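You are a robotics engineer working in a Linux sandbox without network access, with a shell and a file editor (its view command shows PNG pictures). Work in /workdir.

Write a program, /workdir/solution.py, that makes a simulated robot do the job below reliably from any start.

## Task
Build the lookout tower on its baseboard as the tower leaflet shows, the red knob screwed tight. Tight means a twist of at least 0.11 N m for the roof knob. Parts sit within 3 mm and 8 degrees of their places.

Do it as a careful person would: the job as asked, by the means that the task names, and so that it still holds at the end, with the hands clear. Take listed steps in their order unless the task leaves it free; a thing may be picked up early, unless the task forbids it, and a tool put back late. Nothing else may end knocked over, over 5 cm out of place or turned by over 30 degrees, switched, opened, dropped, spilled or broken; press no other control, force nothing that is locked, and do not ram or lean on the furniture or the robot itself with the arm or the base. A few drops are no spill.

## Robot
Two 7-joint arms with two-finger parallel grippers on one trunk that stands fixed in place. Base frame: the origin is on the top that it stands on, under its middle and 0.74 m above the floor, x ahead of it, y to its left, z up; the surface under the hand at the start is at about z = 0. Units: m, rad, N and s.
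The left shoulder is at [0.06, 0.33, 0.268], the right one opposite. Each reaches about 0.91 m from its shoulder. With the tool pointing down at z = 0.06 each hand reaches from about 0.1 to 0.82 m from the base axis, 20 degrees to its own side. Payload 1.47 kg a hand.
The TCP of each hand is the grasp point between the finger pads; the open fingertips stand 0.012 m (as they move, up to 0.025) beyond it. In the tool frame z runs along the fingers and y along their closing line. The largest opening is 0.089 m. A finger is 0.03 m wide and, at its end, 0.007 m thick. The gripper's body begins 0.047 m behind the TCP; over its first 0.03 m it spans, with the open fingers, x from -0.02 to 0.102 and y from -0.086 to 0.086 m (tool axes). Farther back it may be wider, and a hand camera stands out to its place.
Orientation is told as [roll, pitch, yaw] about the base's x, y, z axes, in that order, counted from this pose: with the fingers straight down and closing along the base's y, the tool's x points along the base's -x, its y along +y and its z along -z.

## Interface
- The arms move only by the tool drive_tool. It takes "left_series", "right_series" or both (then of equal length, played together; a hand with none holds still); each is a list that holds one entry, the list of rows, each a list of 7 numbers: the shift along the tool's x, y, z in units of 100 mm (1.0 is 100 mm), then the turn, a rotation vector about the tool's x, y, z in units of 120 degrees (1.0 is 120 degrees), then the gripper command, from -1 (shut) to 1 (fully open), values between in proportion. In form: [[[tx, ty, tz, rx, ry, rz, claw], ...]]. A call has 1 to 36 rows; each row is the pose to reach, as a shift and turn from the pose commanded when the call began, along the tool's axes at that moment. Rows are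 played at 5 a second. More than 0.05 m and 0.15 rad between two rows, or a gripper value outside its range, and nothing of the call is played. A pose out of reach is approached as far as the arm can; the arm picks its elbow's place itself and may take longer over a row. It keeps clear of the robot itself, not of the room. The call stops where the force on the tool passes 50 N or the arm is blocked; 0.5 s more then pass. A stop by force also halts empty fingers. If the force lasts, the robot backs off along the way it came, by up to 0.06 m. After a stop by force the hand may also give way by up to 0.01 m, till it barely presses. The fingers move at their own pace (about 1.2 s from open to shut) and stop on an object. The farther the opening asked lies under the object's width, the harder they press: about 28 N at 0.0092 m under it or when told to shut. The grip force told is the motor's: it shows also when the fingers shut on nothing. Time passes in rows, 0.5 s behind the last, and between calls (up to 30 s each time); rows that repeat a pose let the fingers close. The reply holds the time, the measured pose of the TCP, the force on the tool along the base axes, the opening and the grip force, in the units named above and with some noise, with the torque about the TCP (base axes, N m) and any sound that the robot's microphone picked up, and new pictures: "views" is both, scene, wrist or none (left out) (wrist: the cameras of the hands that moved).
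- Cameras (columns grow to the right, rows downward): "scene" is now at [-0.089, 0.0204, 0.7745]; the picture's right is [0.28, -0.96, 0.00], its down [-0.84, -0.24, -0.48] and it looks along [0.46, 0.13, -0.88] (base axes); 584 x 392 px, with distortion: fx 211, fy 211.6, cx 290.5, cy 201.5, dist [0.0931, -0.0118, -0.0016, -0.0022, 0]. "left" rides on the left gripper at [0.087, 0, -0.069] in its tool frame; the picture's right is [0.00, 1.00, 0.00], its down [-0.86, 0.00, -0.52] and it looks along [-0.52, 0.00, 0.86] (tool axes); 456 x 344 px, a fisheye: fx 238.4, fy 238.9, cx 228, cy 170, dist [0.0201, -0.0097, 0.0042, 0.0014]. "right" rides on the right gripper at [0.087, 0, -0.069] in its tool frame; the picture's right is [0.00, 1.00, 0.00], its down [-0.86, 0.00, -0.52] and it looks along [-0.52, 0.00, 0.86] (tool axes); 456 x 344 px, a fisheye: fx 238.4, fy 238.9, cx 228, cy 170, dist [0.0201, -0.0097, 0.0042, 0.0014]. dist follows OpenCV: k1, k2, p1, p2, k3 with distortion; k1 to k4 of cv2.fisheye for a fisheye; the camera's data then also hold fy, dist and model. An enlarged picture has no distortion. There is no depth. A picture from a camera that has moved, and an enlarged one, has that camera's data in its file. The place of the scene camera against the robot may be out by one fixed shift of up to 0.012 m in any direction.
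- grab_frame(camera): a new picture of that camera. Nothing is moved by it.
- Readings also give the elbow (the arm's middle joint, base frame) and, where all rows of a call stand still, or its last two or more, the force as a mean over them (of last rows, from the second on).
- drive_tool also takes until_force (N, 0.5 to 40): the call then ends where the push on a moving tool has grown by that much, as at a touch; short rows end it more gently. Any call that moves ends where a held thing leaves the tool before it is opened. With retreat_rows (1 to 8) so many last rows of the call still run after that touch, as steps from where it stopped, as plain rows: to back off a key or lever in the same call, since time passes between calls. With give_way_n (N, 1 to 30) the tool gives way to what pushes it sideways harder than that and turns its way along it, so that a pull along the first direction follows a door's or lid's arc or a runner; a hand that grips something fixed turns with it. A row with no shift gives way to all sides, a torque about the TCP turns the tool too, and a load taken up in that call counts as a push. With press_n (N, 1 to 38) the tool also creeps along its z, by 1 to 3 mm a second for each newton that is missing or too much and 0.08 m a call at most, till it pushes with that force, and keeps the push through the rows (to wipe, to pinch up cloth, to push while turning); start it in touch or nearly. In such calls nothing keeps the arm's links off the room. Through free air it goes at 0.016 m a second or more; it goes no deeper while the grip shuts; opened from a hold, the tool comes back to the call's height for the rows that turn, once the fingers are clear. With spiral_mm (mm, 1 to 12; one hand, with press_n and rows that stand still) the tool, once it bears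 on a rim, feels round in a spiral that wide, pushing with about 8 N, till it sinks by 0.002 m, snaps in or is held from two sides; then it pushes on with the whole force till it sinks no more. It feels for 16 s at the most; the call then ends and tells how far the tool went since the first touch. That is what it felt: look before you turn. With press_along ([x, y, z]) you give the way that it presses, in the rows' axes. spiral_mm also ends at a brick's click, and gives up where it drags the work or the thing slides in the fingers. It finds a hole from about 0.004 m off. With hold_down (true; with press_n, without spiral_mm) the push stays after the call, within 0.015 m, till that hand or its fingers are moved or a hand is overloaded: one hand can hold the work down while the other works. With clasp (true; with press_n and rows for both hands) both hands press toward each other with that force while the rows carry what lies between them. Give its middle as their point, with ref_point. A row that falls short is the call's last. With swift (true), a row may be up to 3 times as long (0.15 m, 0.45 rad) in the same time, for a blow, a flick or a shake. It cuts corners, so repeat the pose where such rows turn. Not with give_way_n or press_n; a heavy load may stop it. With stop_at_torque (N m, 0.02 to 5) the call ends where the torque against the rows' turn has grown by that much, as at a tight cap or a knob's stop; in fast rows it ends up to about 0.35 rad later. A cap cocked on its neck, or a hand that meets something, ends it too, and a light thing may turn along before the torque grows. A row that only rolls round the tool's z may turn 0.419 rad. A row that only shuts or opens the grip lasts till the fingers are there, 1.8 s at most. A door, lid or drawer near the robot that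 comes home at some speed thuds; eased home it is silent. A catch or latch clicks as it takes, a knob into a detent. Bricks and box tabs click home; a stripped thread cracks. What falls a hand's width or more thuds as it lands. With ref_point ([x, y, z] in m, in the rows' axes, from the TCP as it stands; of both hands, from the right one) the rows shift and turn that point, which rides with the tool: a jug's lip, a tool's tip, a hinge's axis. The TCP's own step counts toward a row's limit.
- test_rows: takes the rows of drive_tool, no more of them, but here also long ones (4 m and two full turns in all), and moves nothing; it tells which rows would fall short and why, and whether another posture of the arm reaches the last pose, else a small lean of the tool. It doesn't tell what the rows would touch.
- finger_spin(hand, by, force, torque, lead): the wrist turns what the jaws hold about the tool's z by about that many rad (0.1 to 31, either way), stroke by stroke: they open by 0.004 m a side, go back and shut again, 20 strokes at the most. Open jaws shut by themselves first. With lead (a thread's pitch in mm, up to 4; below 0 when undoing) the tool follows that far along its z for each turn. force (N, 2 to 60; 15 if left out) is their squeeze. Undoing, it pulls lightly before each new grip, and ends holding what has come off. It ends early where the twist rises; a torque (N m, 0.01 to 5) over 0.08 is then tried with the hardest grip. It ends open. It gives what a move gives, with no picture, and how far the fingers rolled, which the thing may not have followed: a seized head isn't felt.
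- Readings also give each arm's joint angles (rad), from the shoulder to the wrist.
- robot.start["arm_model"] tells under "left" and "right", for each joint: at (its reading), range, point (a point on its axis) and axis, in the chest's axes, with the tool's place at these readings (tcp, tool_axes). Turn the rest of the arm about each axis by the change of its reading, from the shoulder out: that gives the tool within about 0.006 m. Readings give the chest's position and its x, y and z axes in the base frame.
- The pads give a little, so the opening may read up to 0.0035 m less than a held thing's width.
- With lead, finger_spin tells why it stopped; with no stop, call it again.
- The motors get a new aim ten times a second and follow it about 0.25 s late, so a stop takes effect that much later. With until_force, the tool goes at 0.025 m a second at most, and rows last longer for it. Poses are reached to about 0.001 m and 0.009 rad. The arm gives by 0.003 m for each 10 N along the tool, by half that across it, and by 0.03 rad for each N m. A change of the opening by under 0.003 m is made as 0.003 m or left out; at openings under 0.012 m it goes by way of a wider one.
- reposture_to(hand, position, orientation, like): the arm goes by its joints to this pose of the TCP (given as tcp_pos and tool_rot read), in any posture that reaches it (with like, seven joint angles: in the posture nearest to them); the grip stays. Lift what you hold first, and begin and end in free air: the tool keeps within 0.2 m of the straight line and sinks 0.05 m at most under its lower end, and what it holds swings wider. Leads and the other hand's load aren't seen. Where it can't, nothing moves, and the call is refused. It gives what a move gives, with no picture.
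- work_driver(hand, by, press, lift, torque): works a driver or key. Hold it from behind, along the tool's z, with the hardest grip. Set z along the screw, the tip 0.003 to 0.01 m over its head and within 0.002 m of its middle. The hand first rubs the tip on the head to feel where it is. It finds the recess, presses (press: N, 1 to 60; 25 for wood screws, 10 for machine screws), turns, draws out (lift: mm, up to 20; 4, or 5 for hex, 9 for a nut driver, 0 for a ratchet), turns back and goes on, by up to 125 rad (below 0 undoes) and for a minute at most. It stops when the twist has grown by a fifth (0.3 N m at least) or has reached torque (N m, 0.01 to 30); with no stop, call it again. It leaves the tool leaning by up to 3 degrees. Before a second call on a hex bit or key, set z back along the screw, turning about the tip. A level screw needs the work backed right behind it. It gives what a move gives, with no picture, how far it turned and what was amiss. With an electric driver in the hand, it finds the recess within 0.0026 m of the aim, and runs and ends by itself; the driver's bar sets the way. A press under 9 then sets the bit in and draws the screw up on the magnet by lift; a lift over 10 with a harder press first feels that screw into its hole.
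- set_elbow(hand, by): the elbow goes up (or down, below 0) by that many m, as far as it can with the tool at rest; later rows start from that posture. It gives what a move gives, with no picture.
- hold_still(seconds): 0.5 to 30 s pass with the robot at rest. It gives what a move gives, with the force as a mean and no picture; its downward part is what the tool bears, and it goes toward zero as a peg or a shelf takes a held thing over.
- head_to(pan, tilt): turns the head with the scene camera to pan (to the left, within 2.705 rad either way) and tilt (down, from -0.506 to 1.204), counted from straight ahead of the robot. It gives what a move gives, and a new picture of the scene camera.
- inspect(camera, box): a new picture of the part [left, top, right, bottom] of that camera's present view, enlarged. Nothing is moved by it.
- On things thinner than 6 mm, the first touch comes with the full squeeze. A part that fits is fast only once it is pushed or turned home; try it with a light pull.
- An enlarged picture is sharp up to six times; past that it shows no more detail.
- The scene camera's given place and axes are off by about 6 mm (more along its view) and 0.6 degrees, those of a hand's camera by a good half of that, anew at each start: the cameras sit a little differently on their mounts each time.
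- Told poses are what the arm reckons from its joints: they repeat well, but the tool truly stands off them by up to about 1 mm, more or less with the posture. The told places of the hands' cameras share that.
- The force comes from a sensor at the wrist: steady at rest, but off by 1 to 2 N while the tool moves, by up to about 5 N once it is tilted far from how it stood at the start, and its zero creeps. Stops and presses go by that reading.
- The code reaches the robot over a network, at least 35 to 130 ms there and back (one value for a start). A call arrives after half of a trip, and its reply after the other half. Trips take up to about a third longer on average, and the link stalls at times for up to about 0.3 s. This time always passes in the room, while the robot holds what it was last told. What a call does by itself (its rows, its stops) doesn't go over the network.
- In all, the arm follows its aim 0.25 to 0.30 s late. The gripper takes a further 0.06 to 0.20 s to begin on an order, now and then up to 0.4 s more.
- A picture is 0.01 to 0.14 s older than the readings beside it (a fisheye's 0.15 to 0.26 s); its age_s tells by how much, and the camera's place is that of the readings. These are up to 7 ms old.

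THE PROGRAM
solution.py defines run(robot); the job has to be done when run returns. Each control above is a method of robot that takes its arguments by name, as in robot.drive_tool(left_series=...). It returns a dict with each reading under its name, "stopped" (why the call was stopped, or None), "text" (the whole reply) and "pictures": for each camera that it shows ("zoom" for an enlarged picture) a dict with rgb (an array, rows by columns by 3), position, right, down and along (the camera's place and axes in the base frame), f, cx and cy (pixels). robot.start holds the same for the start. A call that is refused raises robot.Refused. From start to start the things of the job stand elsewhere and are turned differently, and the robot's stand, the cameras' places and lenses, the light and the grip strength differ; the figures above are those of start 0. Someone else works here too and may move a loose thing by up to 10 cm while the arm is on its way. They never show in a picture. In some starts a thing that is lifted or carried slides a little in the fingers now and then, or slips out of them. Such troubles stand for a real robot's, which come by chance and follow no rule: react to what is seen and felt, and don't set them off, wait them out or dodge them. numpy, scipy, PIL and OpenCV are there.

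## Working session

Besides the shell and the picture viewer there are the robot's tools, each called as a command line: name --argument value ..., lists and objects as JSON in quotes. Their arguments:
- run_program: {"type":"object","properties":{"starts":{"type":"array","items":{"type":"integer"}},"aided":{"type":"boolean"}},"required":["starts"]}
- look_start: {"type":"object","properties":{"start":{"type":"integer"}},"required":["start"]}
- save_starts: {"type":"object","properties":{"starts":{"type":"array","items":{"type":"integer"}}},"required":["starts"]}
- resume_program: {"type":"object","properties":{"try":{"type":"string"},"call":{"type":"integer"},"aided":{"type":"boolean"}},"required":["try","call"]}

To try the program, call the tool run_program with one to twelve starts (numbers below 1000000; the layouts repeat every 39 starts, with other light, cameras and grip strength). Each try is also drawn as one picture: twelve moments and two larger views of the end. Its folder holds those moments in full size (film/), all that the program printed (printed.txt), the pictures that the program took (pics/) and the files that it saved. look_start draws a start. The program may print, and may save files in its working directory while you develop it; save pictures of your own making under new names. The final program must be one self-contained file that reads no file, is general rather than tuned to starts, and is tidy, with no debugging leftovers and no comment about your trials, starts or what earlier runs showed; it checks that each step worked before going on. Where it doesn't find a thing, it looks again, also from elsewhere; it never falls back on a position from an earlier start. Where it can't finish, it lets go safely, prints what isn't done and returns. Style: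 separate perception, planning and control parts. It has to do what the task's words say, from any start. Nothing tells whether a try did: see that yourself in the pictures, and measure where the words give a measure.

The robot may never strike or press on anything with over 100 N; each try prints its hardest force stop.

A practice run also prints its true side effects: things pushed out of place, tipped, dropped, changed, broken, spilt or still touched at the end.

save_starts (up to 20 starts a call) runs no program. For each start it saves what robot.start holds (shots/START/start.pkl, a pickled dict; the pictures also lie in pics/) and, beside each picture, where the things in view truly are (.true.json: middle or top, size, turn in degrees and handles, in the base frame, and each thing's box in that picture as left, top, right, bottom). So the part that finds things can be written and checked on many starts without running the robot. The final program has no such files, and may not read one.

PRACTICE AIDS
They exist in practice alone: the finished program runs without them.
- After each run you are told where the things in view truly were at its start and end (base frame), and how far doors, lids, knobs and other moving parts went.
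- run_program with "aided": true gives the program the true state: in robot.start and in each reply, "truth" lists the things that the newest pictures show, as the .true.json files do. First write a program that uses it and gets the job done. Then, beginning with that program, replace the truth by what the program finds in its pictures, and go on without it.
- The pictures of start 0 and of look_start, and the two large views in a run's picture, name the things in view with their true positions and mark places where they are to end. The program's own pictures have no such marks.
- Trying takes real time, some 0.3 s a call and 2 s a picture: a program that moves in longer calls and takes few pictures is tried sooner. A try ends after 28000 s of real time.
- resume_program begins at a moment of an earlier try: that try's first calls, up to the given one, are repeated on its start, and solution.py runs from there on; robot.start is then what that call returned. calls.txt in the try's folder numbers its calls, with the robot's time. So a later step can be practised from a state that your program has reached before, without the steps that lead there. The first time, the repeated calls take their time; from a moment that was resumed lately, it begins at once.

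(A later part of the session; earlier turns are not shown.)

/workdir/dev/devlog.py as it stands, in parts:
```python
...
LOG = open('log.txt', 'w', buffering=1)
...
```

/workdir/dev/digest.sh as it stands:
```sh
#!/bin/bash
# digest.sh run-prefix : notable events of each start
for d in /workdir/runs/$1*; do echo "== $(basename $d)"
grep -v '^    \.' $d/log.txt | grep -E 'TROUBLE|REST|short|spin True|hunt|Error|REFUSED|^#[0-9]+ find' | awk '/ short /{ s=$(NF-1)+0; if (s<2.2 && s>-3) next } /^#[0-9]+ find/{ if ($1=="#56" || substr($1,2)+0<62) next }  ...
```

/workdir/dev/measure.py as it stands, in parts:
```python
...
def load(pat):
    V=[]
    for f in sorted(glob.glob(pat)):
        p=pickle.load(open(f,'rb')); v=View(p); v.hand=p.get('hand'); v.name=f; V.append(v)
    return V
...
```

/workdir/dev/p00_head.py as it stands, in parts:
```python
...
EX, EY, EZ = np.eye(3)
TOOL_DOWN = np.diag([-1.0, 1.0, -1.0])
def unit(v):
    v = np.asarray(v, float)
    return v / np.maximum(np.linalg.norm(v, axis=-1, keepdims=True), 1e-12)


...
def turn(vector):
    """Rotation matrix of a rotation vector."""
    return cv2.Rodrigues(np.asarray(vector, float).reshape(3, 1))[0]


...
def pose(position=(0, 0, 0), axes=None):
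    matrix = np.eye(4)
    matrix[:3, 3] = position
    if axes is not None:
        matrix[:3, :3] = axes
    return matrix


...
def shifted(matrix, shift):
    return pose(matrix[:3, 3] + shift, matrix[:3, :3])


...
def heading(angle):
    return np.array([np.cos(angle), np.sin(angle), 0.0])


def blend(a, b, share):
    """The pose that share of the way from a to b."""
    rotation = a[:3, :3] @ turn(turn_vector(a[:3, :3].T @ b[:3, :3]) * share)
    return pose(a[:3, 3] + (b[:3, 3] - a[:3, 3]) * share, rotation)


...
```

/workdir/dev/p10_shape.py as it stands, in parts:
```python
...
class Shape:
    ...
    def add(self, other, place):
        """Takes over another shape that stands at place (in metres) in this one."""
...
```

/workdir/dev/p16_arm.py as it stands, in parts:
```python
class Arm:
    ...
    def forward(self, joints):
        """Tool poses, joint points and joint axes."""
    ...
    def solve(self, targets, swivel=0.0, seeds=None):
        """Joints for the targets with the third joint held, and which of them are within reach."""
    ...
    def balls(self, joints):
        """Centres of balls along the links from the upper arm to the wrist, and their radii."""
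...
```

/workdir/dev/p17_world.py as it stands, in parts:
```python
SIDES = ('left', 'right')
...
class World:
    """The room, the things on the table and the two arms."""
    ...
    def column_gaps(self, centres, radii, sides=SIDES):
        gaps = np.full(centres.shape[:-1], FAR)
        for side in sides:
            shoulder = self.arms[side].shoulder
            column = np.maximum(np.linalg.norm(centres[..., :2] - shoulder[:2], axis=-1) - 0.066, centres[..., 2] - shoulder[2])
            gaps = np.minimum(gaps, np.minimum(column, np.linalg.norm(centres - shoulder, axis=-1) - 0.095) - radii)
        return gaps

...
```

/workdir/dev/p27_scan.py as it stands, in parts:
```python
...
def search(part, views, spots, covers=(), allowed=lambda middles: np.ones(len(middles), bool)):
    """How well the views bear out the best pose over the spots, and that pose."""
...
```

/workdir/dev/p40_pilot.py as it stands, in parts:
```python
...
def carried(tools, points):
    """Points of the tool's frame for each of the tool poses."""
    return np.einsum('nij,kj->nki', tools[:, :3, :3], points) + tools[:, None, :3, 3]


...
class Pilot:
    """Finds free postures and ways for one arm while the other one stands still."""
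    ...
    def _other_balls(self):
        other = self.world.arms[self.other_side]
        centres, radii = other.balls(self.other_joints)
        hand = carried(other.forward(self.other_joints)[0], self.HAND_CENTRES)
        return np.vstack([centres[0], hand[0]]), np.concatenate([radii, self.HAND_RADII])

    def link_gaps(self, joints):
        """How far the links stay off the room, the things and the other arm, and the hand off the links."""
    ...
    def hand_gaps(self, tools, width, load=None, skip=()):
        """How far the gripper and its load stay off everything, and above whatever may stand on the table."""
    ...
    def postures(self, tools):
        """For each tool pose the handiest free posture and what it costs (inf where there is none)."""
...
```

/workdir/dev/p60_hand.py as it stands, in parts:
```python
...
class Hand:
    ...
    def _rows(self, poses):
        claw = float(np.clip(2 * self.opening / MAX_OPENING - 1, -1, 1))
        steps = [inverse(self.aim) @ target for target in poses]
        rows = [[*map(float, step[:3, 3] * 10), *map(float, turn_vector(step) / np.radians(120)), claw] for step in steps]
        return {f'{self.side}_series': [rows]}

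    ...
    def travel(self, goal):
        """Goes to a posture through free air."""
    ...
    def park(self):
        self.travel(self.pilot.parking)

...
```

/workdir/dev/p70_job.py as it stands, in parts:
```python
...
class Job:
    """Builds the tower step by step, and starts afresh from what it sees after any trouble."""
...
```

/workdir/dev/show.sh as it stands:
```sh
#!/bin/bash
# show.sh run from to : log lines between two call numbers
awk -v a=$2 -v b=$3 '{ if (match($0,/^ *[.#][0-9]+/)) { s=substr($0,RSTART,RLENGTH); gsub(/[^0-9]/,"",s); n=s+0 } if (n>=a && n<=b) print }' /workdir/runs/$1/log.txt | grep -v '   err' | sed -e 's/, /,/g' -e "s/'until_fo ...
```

```bash
cd /workdir && dev/digest.sh 017 170 | head -150; grep -h -B0 'other arm' runs/017_start*/log.txt | sed -e 's/, /,/g' | cut -c1-420 | awk 'NR%4==1' | head -20
```

```text
== 017_start0
#292 knob knob at [ 0.234 -0.266  0.022] tilt 82 left 2deg/54/0.8>80deg/54/1.7 REST[ 0.36 -0.26]
  #296 reposture_to REFUSED reposture_to was refused: it found no way there; nothing moved
  #298 reposture_to REFUSED reposture_to was refused: it found no way there; nothing moved
  #300 reposture_to REFUSED reposture_to was refused: it found no way there; nothing moved
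#302 TROUBLE knob the hand met something
#312 knob knob at [ 0.234 -0.267  0.022] tilt 82 right 15deg/54/1.2>80deg/54/1.8 REST[ 0.36 -0.26]
#343 TROUBLE knob the knob is not where it was
#353 find knob 0.79 (([ 0.3765, -0.3831,  0.0104]), (83.81799950549821))
#362 knob knob at [ 0.371 -0.367  0.013] tilt 82 right 42deg/54/0.3>40deg/54/0.2 REST[ 0.36 -0.26]
#414 spin True [332.2,152.2,254.5]
#429 ladder ladder at [0.501 0.422 0.053] tilt 48 left 3deg/68/0.5>45deg/68/0.1 REST[0.38 0.42]
#457 TROUBLE ladder the ladder is not where it was
#467 find ladder 0.74 (([0.3659, 0.403 , 0.0254]), (99.28179568254579))
#476 ladder ladder at [0.386 0.339 0.017] tilt 98 left 24deg/68/0.6>75deg/68/0.9 REST[0.36 0.4 ]
== 017_start1
#306 knob knob at [ 0.499 -0.23   0.017] tilt 124 right 64deg/62/2.1>6deg/62/0.1 REST[ 0.38 -0.32]
#316 TROUBLE knob the fingers missed the knob
#327 knob knob at [ 0.498 -0.222  0.02 ] tilt 124 left 54deg/62/1.1>6deg/62/0.4 REST[ 0.37 -0.24]
#337 TROUBLE knob the knob is not where it was
#348 knob knob at [ 0.499 -0.217  0.016] tilt 117 left 13deg/65/1.1>47deg/65/0.8 REST[ 0.3  -0.21]
#381 knob knob at [ 0.298 -0.221  0.022] tilt 82 right 42deg/54/0.9>40deg/54/0.3 REST[ 0.3  -0.22]
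#435 spin True [293.9,5.5,254.3]
== 017_start10
#203 TROUBLE platform the hand met something
#310 knob knob at [ 0.348 -0.142  0.022] tilt 80 right 40deg/54/0.5>40deg/54/0.1 REST[ 0.34 -0.14]
#362 spin True [331.1,182.7,252.8]
#381 ladder ladder at [0.099 0.577 0.009] tilt 92 left 32deg/68/0.1>60deg/68/1.1 REST[0.14 0.58]
== 017_start12
#213 TROUBLE platform the hand met something
#322 knob knob at [ 0.333 -0.392  0.022] tilt 82 right 15deg/54/0.3>80deg/54/2.0 REST[ 0.42 -0.3 ]
#377 spin True [256.9,41.7,253.2]
#390 ladder ladder at [0.196 0.174 0.008] tilt 92 right 13deg/57/3.6>13deg/78/0.2 REST[0.41 0.24]
#422 ladder ladder at [0.381 0.301 0.021] tilt 91 left 46deg/68/0.2>45deg/68/0.1 REST[0.38 0.3 ]
#452 TROUBLE ladder the ladder is not where it was
#462 find ladder 0.76 (([0.3834, 0.306 , 0.0236]), (88.2067766693315))
#471 ladder ladder at [0.38  0.374 0.026] tilt 88 left 30deg/68/0.7>60deg/68/0.3 REST[0.38 0.36]
== 017_start14
#253 short lookout room 76.9 [0.39,0.56]
#298 knob knob at [ 0.319 -0.339  0.022] tilt 80 right 20deg/54/0.4>60deg/54/1.1 REST[ 0.32 -0.34]
#353 spin True [320.9,127.7,253.9]
#357 ladder ladder at [0.148 0.37  0.068] tilt 0 left 45deg/68/0.7>45deg/68/0.9 REST[0.28 0.44]
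== 017_start17
#64 TROUBLE leg 1 the hand met something
#81 TROUBLE leg 1 the hand met something
#109 TROUBLE leg 1 something has been moved
#120 find leg 0 False
#130 find leg 0.9 (([0.1782, 0.1946, 0.0103]), (0.21225931147954286))
#193 TROUBLE leg 2 the hand met something
#195 TROUBLE leg 2 the hand met something
#197 TROUBLE leg 2 the hand met something
#199 TROUBLE leg 2 the hand met something
#201 TROUBLE leg 2 the hand met something
#203 TROUBLE leg 2 the hand met something
#205 TROUBLE leg 2 the hand met something
#207 TROUBLE leg 2 the hand met something
#209 TROUBLE leg 2 the hand met something
#211 TROUBLE leg 2 the hand met something
#213 TROUBLE leg 2 the hand met something
#215 TROUBLE leg 2 the hand met something
== 017_start21
#82 short leg 1 3.3 [0.08,-0.15]
#86 short leg 1 3.3 [-0.02,-0.25]
#146 short leg 3 12.7 [0.11,0.13]
  #244 reposture_to REFUSED reposture_to was refused: it found no way there; nothing moved
  #246 reposture_to REFUSED reposture_to was refused: it found no way there; nothing moved
  #248 reposture_to REFUSED reposture_to was refused: it found no way there; nothing moved
#250 TROUBLE lookout room the hand met something
  #276 reposture_to REFUSED reposture_to was refused: it found no way there; nothing moved
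#290 short lookout room 38.2 [0.38,-0.17]
#334 knob knob at [ 0.477 -0.309  0.014] tilt 79 left 15deg/54/1.2>80deg/54/2.0 REST[ 0.36 -0.28]
  #350 reposture_to REFUSED reposture_to was refused: it found no way there; nothing moved
#397 spin True [331.7,82.4,254.5]
#412 ladder ladder at [0.511 0.386 0.071] tilt 37 left 28deg/37/0.3>60deg/37/0.7 REST[0.38 0.38]
#416 TROUBLE ladder the ladder is not where it was
#426 ladder ladder at [0.511 0.385 0.071] tilt 37 left 28deg/37/1.3>60deg/37/0.7 REST[0.38 0.38]
#430 TROUBLE ladder the ladder is not where it was
#440 ladder ladder at [0.511 0.385 0.071] tilt 37 left 56deg/27/1.3>90deg/37/1.1 REST[0.38 0.38]
#468 TROUBLE ladder the ladder is not where it was
#478 find ladder 0.73 (([0.3773, 0.3759, 0.0152]), (15.369070461904487))
== 017_start30
#123 TROUBLE leg 3 the hand met something
#173 TROUBLE leg 4 the hand met something
#192 TROUBLE leg 4 the hand met something
#211 TROUBLE leg 4 the hand met something
#229 TROUBLE leg 4 the hand met something
#248 TROUBLE leg 4 the hand met something
#267 TROUBLE leg 4 the hand met something
  #282 reposture_to REFUSED reposture_to was refused: it found no way there; nothing moved
  #284 reposture_to REFUSED reposture_to was refused: it found no way there; nothing moved
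  #286 reposture_to REFUSED reposture_to was refused: it found no way there; nothing moved
#288 TROUBLE leg 4 the hand met something
#305 TROUBLE leg 4 the hand met something
#322 TROUBLE leg 4 the hand met something
#341 TROUBLE leg 4 the hand met something
  #354 reposture_to REFUSED reposture_to was refused: it found no way there; nothing moved
  #356 reposture_to REFUSED reposture_to was refused: it found no way there; nothing moved
  #358 reposture_to REFUSED reposture_to was refused: it found no way there; nothing moved
#360 TROUBLE leg 4 the hand met something
#375 TROUBLE leg 4 the hand met something
== 017_start34
#299 knob knob at [ 0.348 -0.361  0.018] tilt 180 right 75deg/54/2.2>24deg/54/0.5 REST[ 0.29 -0.24]
#309 TROUBLE knob the fingers met something over the knob
#321 knob knob at [ 0.348 -0.361  0.017] tilt 180 right 15deg/54/0.5>55deg/54/0.8 REST[ 0.35 -0.19]
#354 TROUBLE knob the knob is not where it was
#363 find knob 0.86 (([ 0.3432, -0.1792,  0.0189]), (81.94314177311104))
#372 knob knob at [ 0.351 -0.194  0.022] tilt 82 right 32deg/54/0.1>50deg/54/0.5 REST[ 0.36 -0.2 ]
#425 spin True [249.2,194.6,253.9]
== 017_start8
#230 TROUBLE lookout room something has been moved
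#240 find knob 0.7 (([ 0.326 , -0.4678,  0.0109]), (83.14937180117107))
#315 knob knob at [ 0.31  -0.467  0.013] tilt 82 right 27deg/48/0.3>27deg/65/0.1 REST[ 0.3  -0.38]
#347 knob knob at [ 0.301 -0.363  0.022] tilt 82 right 42deg/54/0.4>40deg/54/0.4 REST[ 0.3  -0.36]
#399 spin True [292.3,63.6,257.4]
    .301 t=617.9 drive l n=16 {'until_force': 12} p=[0.2442,-0.2673,0.2227] r=[-0.005,-0.038,1.406] F=[0.3,0.1,0.7] T=[-0.02,0.06,0.01] w=0.0549 left hand out of reach,approached as far as the arm can: row 16 (row 16: the arm would meet the other arm; short by 0.013 m and 0.017 rad)
    .202 t=389.5 drive l n=12 {'until_force': 7} p=[0.2301,-0.2527,0.2327] r=[-0.002,-0.003,1.349] F=[0.2,0.1,0.4] T=[-0.02,0.04,-0.01] w=0.0388 left hand out of reach,approached as far as the arm can: row 4 (row 4: the arm would meet the other arm; short by 0.012 m and 0.0 rad)
    .212 t=416.2 drive l n=24 {'until_force': 7} p=[0.1846,-0.2101,0.2326] r=[0.047,-0.16,-2.744] F=[-0.1,-0.4,-0.5] T=[0.03,0.01,0.01] w=0.0388 left hand out of reach,approached as far as the arm can: row 16 (row 16: the arm would meet the other arm; short by 0.012 m and 0.0 rad)
    .63 t=128.6 drive r n=12 {'until_force': 7} p=[0.1787,0.194,0.2476] r=[0.004,0.0,-1.781] F=[0.0,-0.1,0.2] T=[0.02,-0.01,0.01] w=0.0415 right hand out of reach,approached as far as the arm can: row 4 (row 4: the arm would meet the other arm; short by 0.007 m and 0.0 rad)
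    .80 t=157.9 drive r n=12 {'until_force': 7} p=[0.1789,0.1942,0.2504] r=[-0.002,0.002,0.895] F=[0.1,0.3,0.2] T=[-0.04,0.01,0.0] w=0.0415 right hand out of reach,approached as far as the arm can: row 4 (row 4: the arm would meet the other arm; short by 0.009 m and 0.0 rad)
    .192 t=383.5 drive r n=15 {'until_force': 15} p=[0.1769,0.195,0.1338] r=[0.001,-0.002,3.002] F=[0.4,-0.1,-0.6] T=[0.0,0.04,0.01] w=0.0139 right hand out of reach,approached as far as the arm can: row 6 (row 6: the arm would meet the other arm; short by 0.017 m and 0.0 rad)
    .194 t=385.4 drive r n=10 {'until_force': 15} p=[0.1767,0.1949,0.1343] r=[0.003,-0.002,3.002] F=[0.4,-0.2,-0.4] T=[0.02,0.05,0.0] w=0.0139 right hand out of reach,approached as far as the arm can: row 2 (row 2: the arm would meet the other arm; short by 0.017 m and 0.0 rad)
    .196 t=387.1 drive r n=9 {'until_force': 15} p=[0.1767,0.1948,0.1342] r=[0.003,-0.002,3.002] F=[0.4,-0.2,-0.3] T=[0.03,0.06,0.0] w=0.0139 right hand out of reach,approached as far as the arm can: row 1 (row 1: the arm would meet the other arm; short by 0.017 m and 0.0 rad)
    .198 t=388.9 drive r n=9 {'until_force': 15} p=[0.1767,0.1948,0.1342] r=[0.003,-0.002,3.002] F=[0.5,-0.3,-0.4] T=[0.04,0.06,0.0] w=0.0139 right hand out of reach,approached as far as the arm can: row 1 (row 1: the arm would meet the other arm; short by 0.017 m and 0.0 rad)
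    .200 t=390.6 drive r n=9 {'until_force': 15} p=[0.1767,0.1948,0.1342] r=[0.003,-0.002,3.002] F=[0.4,-0.2,-0.3] T=[0.02,0.05,0.0] w=0.0139 right hand out of reach,approached as far as the arm can: row 1 (row 1: the arm would meet the other arm; short by 0.017 m and 0.0 rad)
    .202 t=392.3 drive r n=9 {'until_force': 15} p=[0.1767,0.1948,0.1342] r=[0.003,-0.002,3.002] F=[0.4,-0.4,-0.4] T=[0.05,0.05,0.0] w=0.0139 right hand out of reach,approached as far as the arm can: row 1 (row 1: the arm would meet the other arm; short by 0.017 m and 0.0 rad)
    .204 t=394.0 drive r n=9 {'until_force': 15} p=[0.1767,0.1948,0.1342] r=[0.003,-0.002,3.002] F=[0.3,-0.3,-0.4] T=[0.04,0.04,0.0] w=0.0139 right hand out of reach,approached as far as the arm can: row 1 (row 1: the arm would meet the other arm; short by 0.017 m and 0.0 rad)
    .206 t=395.8 drive r n=9 {'until_force': 15} p=[0.1767,0.1948,0.1342] r=[0.003,-0.002,3.002] F=[0.5,-0.3,-0.5] T=[0.03,0.07,0.0] w=0.0139 right hand out of reach,approached as far as the arm can: row 1 (row 1: the arm would meet the other arm; short by 0.017 m and 0.0 rad)
    .208 t=397.5 drive r n=9 {'until_force': 15} p=[0.1767,0.1948,0.1342] r=[0.003,-0.002,3.002] F=[0.5,-0.1,-0.4] T=[0.01,0.06,0.0] w=0.0139 right hand out of reach,approached as far as the arm can: row 1 (row 1: the arm would meet the other arm; short by 0.017 m and 0.0 rad)
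    .210 t=399.2 drive r n=9 {'until_force': 15} p=[0.1767,0.1948,0.1342] r=[0.003,-0.002,3.002] F=[0.5,-0.3,-0.4] T=[0.03,0.06,0.0] w=0.0139 right hand out of reach,approached as far as the arm can: row 1 (row 1: the arm would meet the other arm; short by 0.017 m and 0.0 rad)
    .212 t=400.9 drive r n=9 {'until_force': 15} p=[0.1767,0.1948,0.1342] r=[0.003,-0.002,3.002] F=[0.5,-0.3,-0.4] T=[0.03,0.06,0.0] w=0.0139 right hand out of reach,approached as far as the arm can: row 1 (row 1: the arm would meet the other arm; short by 0.017 m and 0.0 rad)
    .214 t=402.7 drive r n=9 {'until_force': 15} p=[0.1767,0.1948,0.1342] r=[0.003,-0.002,3.002] F=[0.3,-0.3,-0.5] T=[0.03,0.03,0.0] w=0.0139 right hand out of reach,approached as far as the arm can: row 1 (row 1: the arm would meet the other arm; short by 0.017 m and 0.0 rad)
    .218 t=406.1 drive r n=9 {'until_force': 15} p=[0.1767,0.1948,0.1342] r=[0.003,-0.002,3.002] F=[0.4,-0.1,-0.5] T=[0.01,0.05,0.0] w=0.0139 right hand out of reach,approached as far as the arm can: row 1 (row 1: the arm would meet the other arm; short by 0.017 m and 0.0 rad)
    .220 t=407.9 drive r n=9 {'until_force': 15} p=[0.1767,0.1948,0.1342] r=[0.003,-0.002,3.002] F=[0.4,-0.1,-0.5] T=[0.01,0.06,0.0] w=0.0139 right hand out of reach,approached as far as the arm can: row 1 (row 1: the arm would meet the other arm; short by 0.017 m and 0.0 rad)
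    .249 t=520.4 drive l n=16 {'until_force': 12} p=[0.195,-0.2423,0.2336] r=[0.012,0.517,-0.107] F=[0.5,-0.2,-0.5] T=[0.02,0.13,0.01] w=0.084 left hand out of reach,approached as far as the arm can: row 16 (row 16: the arm would meet the other arm; short by 0.014 m and 0.035 rad)
```

```bash
cd /workdir && cat > dev/t_other.py <<'EOF'
import re,sys
sys.path.insert(0,'/workdir/dev')
from load import *
np.set_printoptions(precision=3,suppress=True,linewidth=200)
seen=set()
for d in sorted(glob.glob('/workdir/runs/01[0-9]_start*')):
    if not os.path.exists(d+'/log.txt'): continue
    lines=[l for l in open(d+'/log.txt') if 'would meet' in l]
    if not lines: continue
    start=pickle.load(open(d+'/start.pkl','rb'))
    recs=[]
    for f in sorted(glob.glob(d+'/v[0-9]*.pkl')):
        r=pickle.load(open(f,'rb')); recs.append((r['t'],r['joints']))
    w=World(start,0.7)
    for l in lines:
        m=re.search(r't=([\d.]+) drive (\w) .* p=(\[.*?\]) r=(\[.*?\]) .* w=([\d.]+)',l)
        t=float(m[1]); side='left' if m[2]=='l' else 'right'; p=np.array(eval(m[3])); r=eval(m[4])
        key=(d,tuple(np.round(p,2)))
        if key in seen: continue
        seen.add(key)
        tool=pose(p,Rotation.from_euler('xyz',r).as_matrix()@TOOL_DOWN)
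        tj,J=min(recs,key=lambda e:abs(e[0]-t))
        other=SIDES[side=='left']
        P=Pilot(w,side); P.other_joints=J[other]
        j,ok=P.arm.solve(tool,seeds=J[side])
        c,rad=P.arm.balls(j); hand=carried(P.arm.forward(j)[0],P.HAND_CENTRES)
        C=np.concatenate([c,hand],1)[0]; Rr=np.concatenate([rad,P.HAND_RADII])
        oc,orad=P._other_balls()
        D=np.linalg.norm(C[:,None]-oc[None],axis=2)-Rr[:,None]-orad
        i,k=np.unravel_index(D.argmin(),D.shape)
        col=w.column_gaps(C,Rr,[other])
        print(os.path.basename(d),side,p,np.round(r,2),'dt %.0f'%(tj-t),'balls %.3f (%d,%d)'%(D.min(),i,k),'col %.3f (%d)'%(col.min(),col.argmin()),re.search(r'would meet (.*?);',l)[1], np.round(J[other],2))
EOF
python3 dev/t_other.py; sed -n 1,60p dev/p15_parts.py | grep -n -i 'gripper' ; grep -n -A32 'def gripper_shape' dev/p1*.py | head -70
```

```text
017_start0 left [ 0.244 -0.267  0.223] [-0.   -0.04  1.41] dt 5 balls 0.072 (8,11) col 0.010 (12) the other arm [-0.72 -0.6   0.    1.9   0.    1.84 -0.71]
017_start10 left [ 0.23  -0.253  0.233] [-0.   -0.    1.35] dt -2 balls 0.081 (12,0) col 0.009 (12) the other arm [-0.71 -0.6   0.    1.89  0.    1.85 -0.71]
017_start12 left [ 0.185 -0.21   0.233] [ 0.05 -0.16 -2.74] dt -8 balls 0.073 (15,0) col 0.025 (12) the other arm [-0.71 -0.6   0.    1.89  0.    1.85 -0.71]
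017_start17 right [0.179 0.194 0.248] [ 0.    0.   -1.78] dt -3 balls 0.057 (8,12) col 0.004 (11) the other arm [-0.24 -0.76 -0.01  1.98 -0.    1.92 -0.25]
017_start17 right [0.177 0.195 0.134] [ 0. -0.  3.] dt -7 balls 0.093 (8,0) col 0.028 (15) the other arm [-0.24 -0.76 -0.01  1.98 -0.01  1.92 -0.25]
017_start17 right [0.177 0.195 0.133] [ 0. -0.  3.] dt -8 balls 0.093 (8,0) col 0.027 (15) the other arm [-0.24 -0.76 -0.01  1.98 -0.01  1.92 -0.25]
017_start21 left [ 0.195 -0.242  0.234] [ 0.01  0.52 -0.11] dt 8 balls 0.055 (16,0) col 0.012 (11) the other arm [-0.71 -0.6   0.    1.9   0.    1.84 -0.71]
017_start30 right [0.175 0.217 0.214] [-0.   0.   2.2] dt -4 balls 0.053 (8,12) col 0.015 (12) the other arm [-0.32 -0.75  0.    1.98 -0.    1.91 -0.31]
017_start30 right [0.175 0.217 0.225] [-0.    0.   -3.12] dt -4 balls 0.053 (8,12) col -0.012 (11) the other arm [-0.32 -0.75  0.    1.97  0.    1.92 -0.32]
017_start30 right [0.176 0.217 0.276] [0.   0.   0.28] dt -2 balls 0.050 (8,12) col -0.009 (12) the other arm [-0.32 -0.75  0.    1.97  0.    1.92 -0.32]
017_start30 right [0.174 0.217 0.226] [-0.    0.    3.11] dt -3 balls 0.052 (8,12) col -0.011 (11) the other arm [-0.32 -0.75  0.    1.97  0.    1.92 -0.32]
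017_start30 right [0.175 0.217 0.225] [ 0.    0.   -3.01] dt -3 balls 0.051 (8,12) col -0.017 (11) the other arm [-0.32 -0.75  0.    1.97  0.    1.92 -0.32]
017_start30 right [0.187 0.215 0.281] [-0.    0.   -0.12] dt 8 balls 0.038 (16,0) col 0.016 (12) the other arm [-0.32 -0.75 -0.    1.97  0.    1.92 -0.32]
017_start30 right [0.175 0.218 0.214] [0.   0.   2.21] dt -4 balls 0.053 (8,12) col 0.015 (12) the other arm [-0.32 -0.75 -0.    1.97  0.    1.92 -0.32]
017_start30 right [0.181 0.203 0.272] [-0.01 -0.01  0.16] dt 5 balls 0.054 (16,0) col 0.003 (12) the other arm [-0.32 -0.75 -0.    1.97  0.    1.92 -0.32]
28:def gripper_balls(width_mm):
29:    """Centres and radii of balls that fill the gripper at that opening, in the tool's frame."""
46:def gripper_shape(width_mm):
47:    """What of the gripper its own camera can see."""
dev/p15_parts.py:46:def gripper_shape(width_mm):
dev/p15_parts.py-47-    """What of the gripper its own camera can see."""
dev/p15_parts.py-48-    half, tip = width_mm / 2, fingertip(width_mm * MM) / MM
dev/p15_parts.py-49-    knee_y, knee_z = finger_knee(width_mm * MM)
dev/p15_parts.py-50-    shape = Shape().block((27, 55), -90, -45, edges='')
dev/p15_parts.py-51-    for side in (-1, 1):
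dev/p15_parts.py-52-        shape.block((15.5, 3.5), tip - 45, tip, (0, side * (half + 3.5)), edges='')
dev/p15_parts.py-53-        shape.block((13, 7), tip - 50, tip - 7, (0, side * (half + 7.5)), edges='')
dev/p15_parts.py-54-        shape.rod((0, side * (half + 12), tip - 48), (0, side * knee_y, knee_z), 17, edges='')
dev/p15_parts.py-55-        shape.rod((0, side * (half + 8), tip - 50), (0, side * 20, -76), 16, edges='')
dev/p15_parts.py-56-    return shape
dev/p15_parts.py-57-
dev/p15_parts.py-58-
dev/p15_parts.py-59-class Grasp:
dev/p15_parts.py-60-    """The tool's pose in a part's frame, and the opening at which the pads touch."""
dev/p15_parts.py-61-
dev/p15_parts.py-62-    def __init__(self, centre, width, lean=0.0, depth=18.0, aside=0.0, swing=0.0, cost=0.0, fits=False, roll=0.0):
dev/p15_parts.py-63-        axes = turn(EZ * np.radians(swing)) @ turn(EX * np.radians(roll)) @ turn(EY * np.radians(lean)) @ TOOL_DOWN
dev/p15_parts.py-64-        self.width = width * MM
dev/p15_parts.py-65-        self.centre = np.asarray(centre, float) * MM
dev/p15_parts.py-66-        self.tool = pose(self.centre + axes @ [-aside * MM, 0, depth * MM - fingertip(self.width)], axes)
dev/p15_parts.py-67-        self.cost = cost
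dev/p15_parts.py-68-        self.fits = fits
dev/p15_parts.py-69-
dev/p15_parts.py-70-    def as_held(self, in_tool):
dev/p15_parts.py-71-        """The same grasp with the part at that pose in the tool's frame."""
dev/p15_parts.py-72-        grasp = copy.copy(self)
dev/p15_parts.py-73-        grasp.tool = inverse(in_tool)
dev/p15_parts.py-74-        return grasp
dev/p15_parts.py-75-
dev/p15_parts.py-76-
dev/p15_parts.py-77-class Part:
dev/p15_parts.py-78-    """A kind of part: its shape, its colour, how often it repeats about its axis, how to hold it.
```

```bash
cd /workdir && cat build.sh; ls dev/*.py; grep -h -o 'row [0-9]*: [^;]*;' runs/0*/log.txt | sed 's/row [0-9]*: //' | sort | uniq -c; sed -n 1,45p dev/p15_parts.py; grep -l test_rows runs/*/calls.txt | head -3
```

```text
#!/bin/bash
# ./build.sh final | ./build.sh dev [main file]
cd /workdir
if [ "$1" = final ]; then cat dev/p[0-9]*.py > solution.py
else cat dev/p[0-9]*.py dev/devlog.py ${@:2} > solution.py; fi
python3 -c "import ast;ast.parse(open('/workdir/solution.py').read())" && wc -l solution.py
dev/devlog.py
dev/ed.py
dev/ex1.py
dev/ex2.py
dev/ex3.py
dev/ex4.py
dev/ex5.py
dev/ex6.py
dev/ex_base.py
dev/grip.py
dev/load.py
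dev/m_bias.py
dev/m_hand.py
dev/m_knob.py
dev/m_leg.py
dev/m_survey.py
dev/measure.py
dev/measure2.py
dev/measure3.py
dev/measure4.py
dev/mont.py
dev/p00_head.py
dev/p10_shape.py
dev/p15_parts.py
dev/p16_arm.py
dev/p17_world.py
dev/p18_tower.py
dev/p20_view.py
dev/p25_find.py
dev/p27_scan.py
dev/p30_stock.py
dev/p40_pilot.py
dev/p45_grasp.py
dev/p60_hand.py
dev/p70_job.py
dev/t1.py
dev/t_find.py
dev/t_other.py
dev/t_plan.py
dev/t_rand.py
dev/t_seq.py
dev/t_table.py
dev/t_world.py
dev/top.py
dev/v_at.py
dev/why.py
     66 the arm would meet the other arm;

QUADRANTS = ((-1, -1), (1, -1), (1, 1), (-1, 1))
LEG_SPREAD = 36
TOWER_AXIS = 15
BOARD_TOP = 21.5
LEG_SHOULDER = 48
LEG_TOP = 105
DECK = 12
ROOM_HEIGHT = 44
ROOF_HEIGHT = 36
SCREW_TOP = 104.5
PARTS_BOARD_TOP = 9
MAX_OPENING = 0.089
CAMERA_IN_TOOL = np.array([0.087, 0.0, -0.069])


def fingertip(width):
    """How far the fingertips stand beyond the TCP; the fingers swing forward as they shut."""
    return np.sqrt(0.055 ** 2 - (width / 2 - 0.009) ** 2) - 0.030


def finger_knee(width):
    """Where the finger's linkage stands out farthest, sideways and along the tool, in mm."""
    return np.interp(width, [0.014, 0.04, 0.089], [51, 61, 79]), np.interp(width, [0.014, 0.04, 0.089], [-44, -51, -70])


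@functools.lru_cache(maxsize=None)
def gripper_balls(width_mm):
    """Centres and radii of balls that fill the gripper at that opening, in the tool's frame."""
    half, tip = width_mm / 2, fingertip(width_mm * MM) / MM
    knee = np.array([0, *finger_knee(width_mm * MM)])
    root = np.array([0, half + 10, tip - 45])
    finger = [(x, half + 3.5, tip - back, 3.5) for x in (-11.5, -4, 4, 11.5) for back in (3.5, 10, 17, 24, 31, 38)]
    finger += [(x, half + y, tip - 0.5, 0.5) for x in (-14.5, -7, 0, 7, 14.5) for y in (0.5, 6.5)]
    finger += [(x, half + 9.5, tip - back, 5) for x in (-7, 0, 7) for back in (12, 20, 28, 36)]
    finger += [(*(root + (knee - root) * share), 10) for share in (0, 0.25, 0.5, 0.75, 1)]
    finger += [(x, half + 6, tip - 48, 7) for x in (-9, 9)] + [(0, (knee[1] + 50) / 2, (knee[2] - 85) / 2, 11)]
    body = [(x, y, -53, 6) for x in (-14, 0, 14) for y in (-39, -26, -13, 0, 13, 26, 39)]
    body += [(0, y, -74, 27) for y in (-27, 0, 27)] + [(0, y, -102, 32) for y in (-22, 22)]
    body += [(0, y, -135, 38) for y in (-15, 15)] + [(88, 0, -80, 21), (58, 0, -102, 12)]
    balls = np.array(finger + [(x, -y, z, r) for x, y, z, r in finger] + body) * MM
    return balls[:, :3], balls[:, 3]


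@functools.lru_cache(maxsize=None)
```

```bash
cd /workdir && cat > dev/m_self.py <<'EOF'

def run(robot):
    import re
    pickle.dump(robot.start, open('start.pkl', 'wb'))
    job = Job(robot); H = job.hands; w = job.world
    out = []
    for side in ('right', 'left'):
        hand = H[side]; other = hand.other
        hand.park(); other.park()
        sh = w.arms[other.side].shoulder; own = w.arms[side].shoulder
        sgn = 1 if side == 'right' else -1
        for yaw in np.radians([0, 60, 120, 180, 240, 300] if side == 'right' else [30, 150, 270]):
            t0 = pose((0.38, 0.05 * sgn, 0.3), turn(EZ * yaw) @ TOOL_DOWN)
            j, c = hand.pilot.postures([t0])
            if not np.isfinite(c[0]): continue
            hand.travel(j[0])
            for name, centre, bearings in (('other', sh, (-sgn * 0.85, -sgn * 0.3)), ('pole', np.zeros(3), (0.0,)), ('own', own, (sgn * 0.9,))):
              for b in bearings:
                for z in (0.03, 0.09, 0.15, 0.21, 0.27, 0.33):
                    axes = hand.aim[:3, :3]
                    targets = [pose([*(centre + heading(b) * r)[:2], z], axes) for r in np.arange(0.31, 0.09, -0.0075)]
                    try:
                        r = robot.test_rows(**hand._rows(targets))
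                    except robot.Refused as e:
                        print('refused', e, file=LOG); continue
                    text = [l for l in r['text'].split('\n') if l and not l.startswith(('left_', 'right_', 'chest', 'head', 't:'))]
                    print(side, name, round(b, 2), round(np.degrees(yaw)), z, ' / '.join(text)[:500], file=LOG)
                    out.append(dict(side=side, name=name, b=b, yaw=yaw, z=z, targets=targets, text=r['text'], joints={h.side: h.joints for h in H.values()}))
    pickle.dump(out, open('probe.pkl', 'wb'))
EOF
./build.sh dev dev/m_self.py
```

```text
2633 solution.py
```

run_program --starts '[30]'

```text
start 30: the program ran to its end; ended at 46 s after 205 calls; force stops 0; side effects: none; picture: runs/018_start30/film.png
truly, at the start (base frame, m): tower baseboard middle [0.283, -0.067, 0.018], turned 159.0 degrees; tower leg middle [0.188, 0.402, 0.067], turned -94.0 degrees; tower leg middle [0.184, 0.341, 0.067], turned -94.0 degrees; tower leg middle [0.18, 0.279, 0.067], turned -94.0 degrees; tower leg middle [0.176, 0.217, 0.067], turned -94.0 degrees; brace frame middle [0.325, 0.35, 0.022], turned -94.0 degrees; tower platform middle [0.218, -0.307, 0.061], turned 25.0 degrees; lookout room middle [0.437, -0.443, 0.031], turned -148.0 degrees; tower roof middle [0.445, -0.288, 0.027], turned -91.0 degrees; toy ladder middle [0.221, 0.186, 0.077], turned -54.0 degrees; roof knob middle [0.22, -0.478, 0.021], turned 76.0 degrees; long rough log middle [0.218, -0.77, 0.137], turned -91.0 degrees; short rough log middle [0.172, -0.75, 0.137], turned -91.0 degrees; shortest rough log middle [0.125, -0.74, 0.137], turned -90.0 degrees; longest rough log middle [0.305, -0.8, 0.137], turned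 -89.0 degrees; long notched log middle [0.372, -0.749, 0.145], turned -90.0 degrees
truly, at the end (base frame, m): tower baseboard middle [0.283, -0.067, 0.018], turned 159.0 degrees; tower leg middle [0.188, 0.402, 0.067], turned -94.0 degrees; tower leg middle [0.184, 0.341, 0.067], turned -94.0 degrees; tower leg middle [0.18, 0.279, 0.067], turned -94.0 degrees; tower leg middle [0.176, 0.217, 0.067], turned -94.0 degrees; brace frame middle [0.325, 0.35, 0.022], turned -94.0 degrees; tower platform middle [0.218, -0.307, 0.061], turned 25.0 degrees; lookout room middle [0.437, -0.443, 0.031], turned -148.0 degrees; tower roof middle [0.445, -0.288, 0.027], turned -91.0 degrees; toy ladder middle [0.221, 0.186, 0.077], turned -54.0 degrees; roof knob middle [0.22, -0.478, 0.021], turned 76.0 degrees; tower leaflet middle [0.604, -0.275, 0.133], turned -90.0 degrees; steamer leaflet middle [0.604, 0.185, 0.133], turned -90.0 degrees; long notched log middle [0.372, -0.749, 0.145], turned -90.0 degrees; short rough log middle [0.172, -0.75, 0.137], turned -91.0 degrees; long rough log middle [0.218, -0.77, 0.137], turned -91.0 degrees
```

```bash
cd /workdir && grep -v '^    ' runs/018_start30/log.txt | head -8 | cut -c1-600; grep -h -o 'row [0-9]*: [^;)]*' runs/018_start30/log.txt | sed 's/row [0-9]*: //' | sort | uniq -c
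```

```text
right other -0.85 0 0.03 right hand would fall short: row 21, 22, 23, 24, 25, 26, 27, 28, 29, 30 (row 21: the arm would meet the other arm; short by 0.005 m and 0.0 rad; no clear posture reaches the last pose from here)
right other -0.85 0 0.09 right hand would fall short: row 21, 22, 23, 24, 25, 26, 27, 28, 29, 30 (row 21: the arm would meet the other arm; short by 0.005 m and 0.0 rad; no clear posture reaches the last pose from here)
right other -0.85 0 0.15 right hand would fall short: row 18, 19, 20, 21, 22, 23, 24, 25, 26, 27, 28, 29, 30 (row 18: the arm would meet the other arm; short by 0.008 m and 0.0 rad; no clear posture reaches the last pose from here)
right other -0.85 0 0.21 right hand would fall short: row 16, 17, 18, 19, 20, 21, 22, 23, 24, 25, 26, 27, 28, 29, 30 (row 16: the arm would meet the other arm; short by 0.007 m and 0.0 rad; no clear posture reaches the last pose from here)
right other -0.85 0 0.27 right hand would fall short: row 18, 19, 20, 21, 22, 23, 24, 25, 26, 27, 28, 29, 30 (row 18: the arm would meet the other arm; short by 0.004 m and 0.0 rad; no clear posture reaches the last pose from here)
right other -0.85 0 0.33 right hand would fall short: row 24, 25, 26, 27, 28, 29, 30 (row 24: the arm would meet the other arm; short by 0.01 m and 0.0 rad; no clear posture reaches the last pose from here)
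right other -0.3 0 0.03 right hand would fall short: row 20, 21, 22, 23, 24, 25, 26, 27, 28, 29, 30 (row 20: the arm would meet the robot's body; short by 0.006 m and 0.0 rad; no clear posture reaches the last pose from here)
right other -0.3 0 0.09 right hand would fall short: row 21, 22, 23, 24, 25, 26, 27, 28, 29, 30 (row 21: the arm would meet the robot's body; short by 0.007 m and 0.0 rad; no clear posture reaches the last pose from here)
      6 joint 2, 4 at its end (1 is at the shoulder
      1 joint 4, 7 at its end (1 is at the shoulder
     85 the arm would meet the other arm
     46 the arm would meet the robot's body
```

```bash
cd /workdir && cat > dev/t_self.py <<'EOF'
import re,sys
sys.path.insert(0,'/workdir/dev')
from load import *
np.set_printoptions(precision=3,suppress=True,linewidth=200)
d='/workdir/runs/018_start30'
start=pickle.load(open(d+'/start.pkl','rb')); w=World(start,0.7)
out=pickle.load(open(d+'/probe.pkl','rb'))
tab=collections.defaultdict(dict)
for e in out:
    m=re.search(r'\(row (\d+): ([^;]*); short by ([\d.]+)',e['text'])
    if not m: tab[(e['side'],e['name'],round(e['b'],2),round(np.degrees(e['yaw'])))][e['z']]='  -  '; continue
    k=int(m[1])-1; r=0.31-0.0075*k+float(m[3])
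    tab[(e['side'],e['name'],round(e['b'],2),round(np.degrees(e['yaw'])))][e['z']]='%3.0f%s '%(r*1000,{'the arm would meet the other arm':'o',"the arm would meet the robot's body":'b'}.get(m[2],'j'))
for k in sorted(tab): print(str(k).ljust(32),*tab[k].values())
print(out[0]['joints'],out[-1]['joints'])
EOF
python3 dev/t_self.py
```

```text
('left', 'other', 0.3, 30)       179b  173b  190o  190o  152o  136o 
('left', 'other', 0.3, 150)      153o  160o  173o  164o  130o    -  
('left', 'other', 0.3, 270)      172o  160o  182o  202o  176o  144o 
('left', 'other', 0.85, 30)      176o  176o  232o  248o  229o  202o 
('left', 'other', 0.85, 150)     176o  190o  200o  222o  205o  190o 
('left', 'other', 0.85, 270)     176o  176o  184o  185o  194o  188o 
('left', 'own', -0.9, 30)        197b  153b  153b  156b  130b    -  
('left', 'own', -0.9, 150)       197b  147j  124b  119b    -     -  
('left', 'own', -0.9, 270)       197b  168j  137b  144b  108b    -  
('left', 'pole', 0.0, 30)          -     -     -     -     -     -  
('left', 'pole', 0.0, 150)         -     -     -     -     -     -  
('left', 'pole', 0.0, 270)       116b    -     -     -     -     -  
('right', 'other', -0.85, 0)     165o  165o  190o  205o  186o  148o 
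('right', 'other', -0.85, 120)   164o  165o  182o  173o  156o  145o 
('right', 'other', -0.85, 180)   165o  165o  182o  176o  140o    -  
('right', 'other', -0.85, 240)   165o  181o  192o  214o  188o  155o 
('right', 'other', -0.85, 300)   176b  169o  207o  210o  156o  145o 
('right', 'other', -0.3, 0)      174b  167b  188o  188o  205o  206o 
('right', 'other', -0.3, 120)    130b  126o  144o  165o  204o  207o 
('right', 'other', -0.3, 180)    130b  124o  142o  135o  205o  206o 
('right', 'other', -0.3, 240)    166b  158b  148o  153o  205o  206o 
('right', 'other', -0.3, 300)    143o  130o  144o  165o  205o  206o 
('right', 'own', 0.9, 0)         197b  147j  130b  135b  119b    -  
('right', 'own', 0.9, 120)       197b  147j  140b  145b  121b    -  
('right', 'own', 0.9, 180)       196b  147j  123b  132b  119b    -  
('right', 'own', 0.9, 240)       196b  147j  123b  118b    -     -  
('right', 'own', 0.9, 300)       196b  147j  139b  153b  124b    -  
('right', 'pole', 0.0, 0)        124b  108b    -     -     -     -  
('right', 'pole', 0.0, 120)      105b    -     -     -     -     -  
('right', 'pole', 0.0, 180)        -     -     -     -     -     -  
('right', 'pole', 0.0, 240)      106b    -     -     -     -     -  
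('right', 'pole', 0.0, 300)      105b    -     -     -     -     -  
{'left': array([-0.323, -0.754,  0.002,  1.979,  0.   ,  1.913, -0.321]), 'right': array([ 0.693,  0.065,  0.188,  1.761, -0.014,  1.321, -2.26 ])} {'left': array([ 0.778,  0.056,  0.096,  1.77 , -0.005,  1.311,  2.447]), 'right': array([-0.712, -0.597,  0.007,  1.895,  0.002,  1.845, -0.707])}
```

```bash
cd /workdir && cat > dev/t_self2.py <<'EOF'
import re,sys
sys.path.insert(0,'/workdir/dev')
from load import *
np.set_printoptions(precision=3,suppress=True,linewidth=200)
d='/workdir/runs/018_start30'
start=pickle.load(open(d+'/start.pkl','rb')); w=World(start,0.7); w.leaflets=[]
out=pickle.load(open(d+'/probe.pkl','rb'))
data=[]
for e in out:
    m=re.search(r'\(row (\d+): ([^;]*); short by ([\d.]+)',e['text'])
    side=e['side']; P=Pilot(w,side); P.other_joints=e['joints'][P.other_side]
    T=e['targets']; u=unit(T[0][:3,3]-T[1][:3,3])
    if not m: tool=T[-1]; why='-'
    else:
        tool=shifted(T[int(m[1])-1],u*float(m[3])); why={'the arm would meet the other arm':'o',"the arm would meet the robot's body":'b'}.get(m[2],'j')
    j=e['joints'][side]
    for s in np.linspace(0,1,6)[1:]:
        j,ok=P.arm.solve(blend(P.arm.forward(e['joints'][side])[0][0],tool,s),seeds=j); j=j[0]
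    c,rad=P.arm.balls(j); hand=carried(P.arm.forward(j)[0],P.HAND_CENTRES)
    C=np.concatenate([c,hand],1)[0]; Rr=np.concatenate([rad,P.HAND_RADII])
    oc,orad=P._other_balls()
    D=np.linalg.norm(C[:,None]-oc[None],axis=2)-Rr[:,None]-orad
    i,k=np.unravel_index(D.argmin(),D.shape)
    col=w.column_gaps(C,Rr,[P.other_side]); own=w.column_gaps(C[4:],Rr[4:],[side])
    data.append(dict(side=side,why=why,joints=j,other=P.other_joints,tool=tool,name=e['name'],ok=ok[0]))
    if __name__=='__main__' and why!='-': print(side[0],e['name'],'%5.2f %3.0f %.2f'%(e['b'],np.degrees(e['yaw']),e['z']),why,int(ok[0]),'balls %3.0f (%d,%d)'%(D.min()*1e3,i,k),'col %3.0f (%d)'%(col.min()*1e3,col.argmin()),'own %3.0f (%d)'%(own.min()*1e3,own.argmin()+4),'links %3.0f'%(P.link_gaps(j[None]).min()*1e3),'hand %3.0f'%(1e3*P.hand_gaps(tool[None],0.089)[0,1:-1].min()))
EOF
python3 dev/t_self2.py | awk '{ if ($(NF-2)>=6 && $NF>=2 && $7==1) print }'
```

```text
r other -0.85   0 0.15 o 1 balls  98 (8,12) col  30 (12) own  60 (4) links   8 hand  37
r other -0.85   0 0.21 o 1 balls  82 (8,12) col  29 (12) own  60 (4) links  10 hand  46
r other -0.85 240 0.09 o 1 balls  91 (8,0) col  23 (11) own  60 (4) links   8 hand  33
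r other -0.85 240 0.15 o 1 balls  99 (8,12) col  21 (11) own  60 (4) links   9 hand  24
r other -0.85 240 0.21 o 1 balls  86 (8,12) col  27 (11) own  60 (4) links  14 hand  37
r other -0.85 300 0.03 b 1 balls 102 (8,0) col  -0 (16) own  60 (4) links  11 hand   4
r other -0.85 300 0.15 o 1 balls 105 (8,12) col   7 (16) own  60 (4) links  17 hand  11
r other -0.85 300 0.21 o 1 balls  84 (8,12) col   7 (16) own  60 (4) links  14 hand  11
l other  0.85  30 0.15 o 1 balls  97 (8,0) col  35 (16) own  60 (4) links  22 hand  40
l other  0.85  30 0.21 o 1 balls  85 (16,0) col  48 (16) own  60 (4) links  27 hand  52
l other  0.85  30 0.27 o 1 balls  46 (16,0) col  49 (16) own  60 (4) links  18 hand  54
l other  0.85 150 0.15 o 1 balls  67 (8,0) col  27 (12) own  60 (4) links   8 hand  28
l other  0.85 150 0.21 o 1 balls  95 (8,2) col  33 (12) own  60 (4) links  15 hand  40
l other  0.85 150 0.27 o 1 balls  59 (12,0) col  22 (12) own  60 (4) links   6 hand  42
```

```bash
cd /workdir && grep -v '^    ' runs/018_start30/log.txt | grep -v 'fall short' | head -2 | cut -c1-300; for s in "21 405 485" ; do set -- $s; echo == $1; dev/show.sh 017_start$1 $2 $3 200 | grep -v 'repos'; done
```

```text
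right pole 0.0 0 0.15 every row is in reach
right pole 0.0 0 0.21 every row is in reach
== 21
#412 transfer ladder ladder at [0.511 0.386 0.071] tilt 37 left 28deg/37/0.3>60deg/37/0.7 REST[0.38 0.38]
    .413 t=1021.5 drive l n=1  p=[0.4234,0.3783,0.2303] r=[0.0,-0.148,1.047] F=[-0.2,0.3,0.3] T=[-0.06,-0.04,-0.04] w=0.0372 
#416 follow ladder [-0.2,1.48,0.] 0.54
#416 TROUBLE ladder the ladder is not where it was
    .417 t=1026.3 drive l n=1  p=[0.4963,0.3971,0.3006] r=[0.265,0.419,3.023] F=[-0.1,0.5,0.0] T=[-0.08,-0.05,-0.04] w=0.0372 
#426 review [0.47,0.38,0.02] []
#426 transfer ladder ladder at [0.511 0.385 0.071] tilt 37 left 28deg/37/1.3>60deg/37/0.7 REST[0.38 0.38]
    .427 t=1042.4 drive l n=1  p=[0.357,0.3633,0.231] r=[0.002,-0.102,1.046] F=[-0.3,0.5,0.0] T=[-0.09,-0.04,-0.03] w=0.0372 
#430 follow ladder [-0.18,2.05,0.] 0.54
#430 TROUBLE ladder the ladder is not where it was
    .431 t=1046.9 drive l n=1  p=[0.4965,0.3962,0.3003] r=[0.257,0.421,3.023] F=[-0.4,0.6,0.0] T=[-0.1,-0.09,-0.04] w=0.0372 
#440 review [0.47,0.38,0.02] []
#440 transfer ladder ladder at [0.511 0.385 0.071] tilt 37 left 56deg/27/1.3>90deg/37/1.1 REST[0.38 0.38]
    .441 t=1064.7 drive l n=1  p=[0.3573,0.3628,0.2308] r=[-0.002,-0.101,1.049] F=[-0.1,0.3,0.1] T=[-0.06,-0.02,-0.04] w=0.0271 
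    .445 t=1075.8 drive l n=14 {uf: 7} p=[0.5114,0.3981,0.1548] r=[0.396,0.92,-3.046] F=[-0.7,0.7,0.0] T=[-0.1,-0.12,-0.09] w=0.0271 
#447 follow ladder [-1.21,0.06,0.] 0.68
    .448 t=1079.8 drive l n=10 {uf: 4.5} p=[0.5096,0.3987,0.1229] r=[0.396,0.92,-3.03] F=[-0.7,0.7,0.0] T=[-0.1,-0.12,-0.09] w=0.0271 
    .449 t=1081.3 drive l n=1  p=[0.5096,0.3986,0.123] r=[0.396,0.92,-3.03] F=[-0.7,0.6,0.3] T=[-0.1,-0.12,-0.08] w=0.0101 
#449 width 0.0101 0.009
    .450 t=1090.0 drive l n=17 {uf: 15} p=[0.5093,0.3986,0.3232] r=[0.395,0.92,-3.032] F=[-0.5,0.9,-0.3] T=[-0.12,-0.14,-0.12] w=0.0101 
#452 load 0.79 [0.32,0.08,0.13] [-0.22,-0.57,-0.36]
#456 around baseboard 0.77
    .457 t=1104.0 drive l n=12 {uf: 7} p=[0.3968,0.4072,0.1424] r=[-2.524,1.56,-1.47] F=[-0.5,0.6,-1.7] T=[-0.24,0.09,0.15] w=0.0101 
#459 load 0.92 [-2.33,-0.28,-0.69] [0.04,-0.17,0.3]
    .460 t=1106.2 drive l n=1 {uf: 7} p=[0.3958,0.4071,0.1369] r=[3.121,1.557,-2.108] F=[-0.5,0.5,-1.7] T=[-0.24,0.09,0.15] w=0.0101 
    .461 t=1108.3 drive l n=12 {uf: 4.5} p=[0.3959,0.407,0.1288] r=[3.063,1.557,-2.166] F=[-0.8,0.7,-0.9] T=[-0.26,0.14,0.15] w=0.0101 stopped in row 7 (left hand): the force on the tool changed by as
    .462 t=1109.5 drive l n=7 {uf: 4.5} p=[0.396,0.4071,0.1288] r=[3.12,1.557,-2.108] F=[-0.6,0.5,-1.1] T=[-0.26,0.12,0.15] w=0.0101 stopped in row 3 (left hand): the force on the tool changed by as m
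#462 put down [0.24,0.28,7.73]
    .463 t=1110.9 drive l n=1  p=[0.3961,0.407,0.1288] r=[3.12,1.557,-2.117] F=[-0.6,0.4,-1.5] T=[-0.23,0.1,0.15] w=0.0367 
    .464 t=1118.4 drive l n=13 {uf: 15} p=[0.3954,0.4068,0.2992] r=[3.117,1.559,-2.121] F=[-0.6,0.5,-1.6] T=[-0.24,0.09,0.15] w=0.0367 
#464 transfer ladder ladder at [0.38  0.379 0.077] tilt 0 left 15deg/68/0.0>15deg/68/0.0
    .465 t=1120.2 drive l n=1  p=[0.3953,0.4067,0.299] r=[3.117,1.557,-2.121] F=[-0.7,0.6,-1.7] T=[-0.26,0.1,0.16] w=0.0677 
#468 follow ladder [-1.05,-3.13,0.] 0.34
#468 TROUBLE ladder the ladder is not where it was
    .469 t=1125.5 drive l n=1  p=[0.3831,0.3771,0.3325] r=[0.002,-0.26,2.616] F=[-0.4,0.0,-0.2] T=[-0.01,-0.03,-0.02] w=0.0677 
#478 find ladder 0.73 (array([0.3773,0.3759,0.0152]),np.float64(15.369070461904487))
#478 review [0.38,0.38,0.02] []
```

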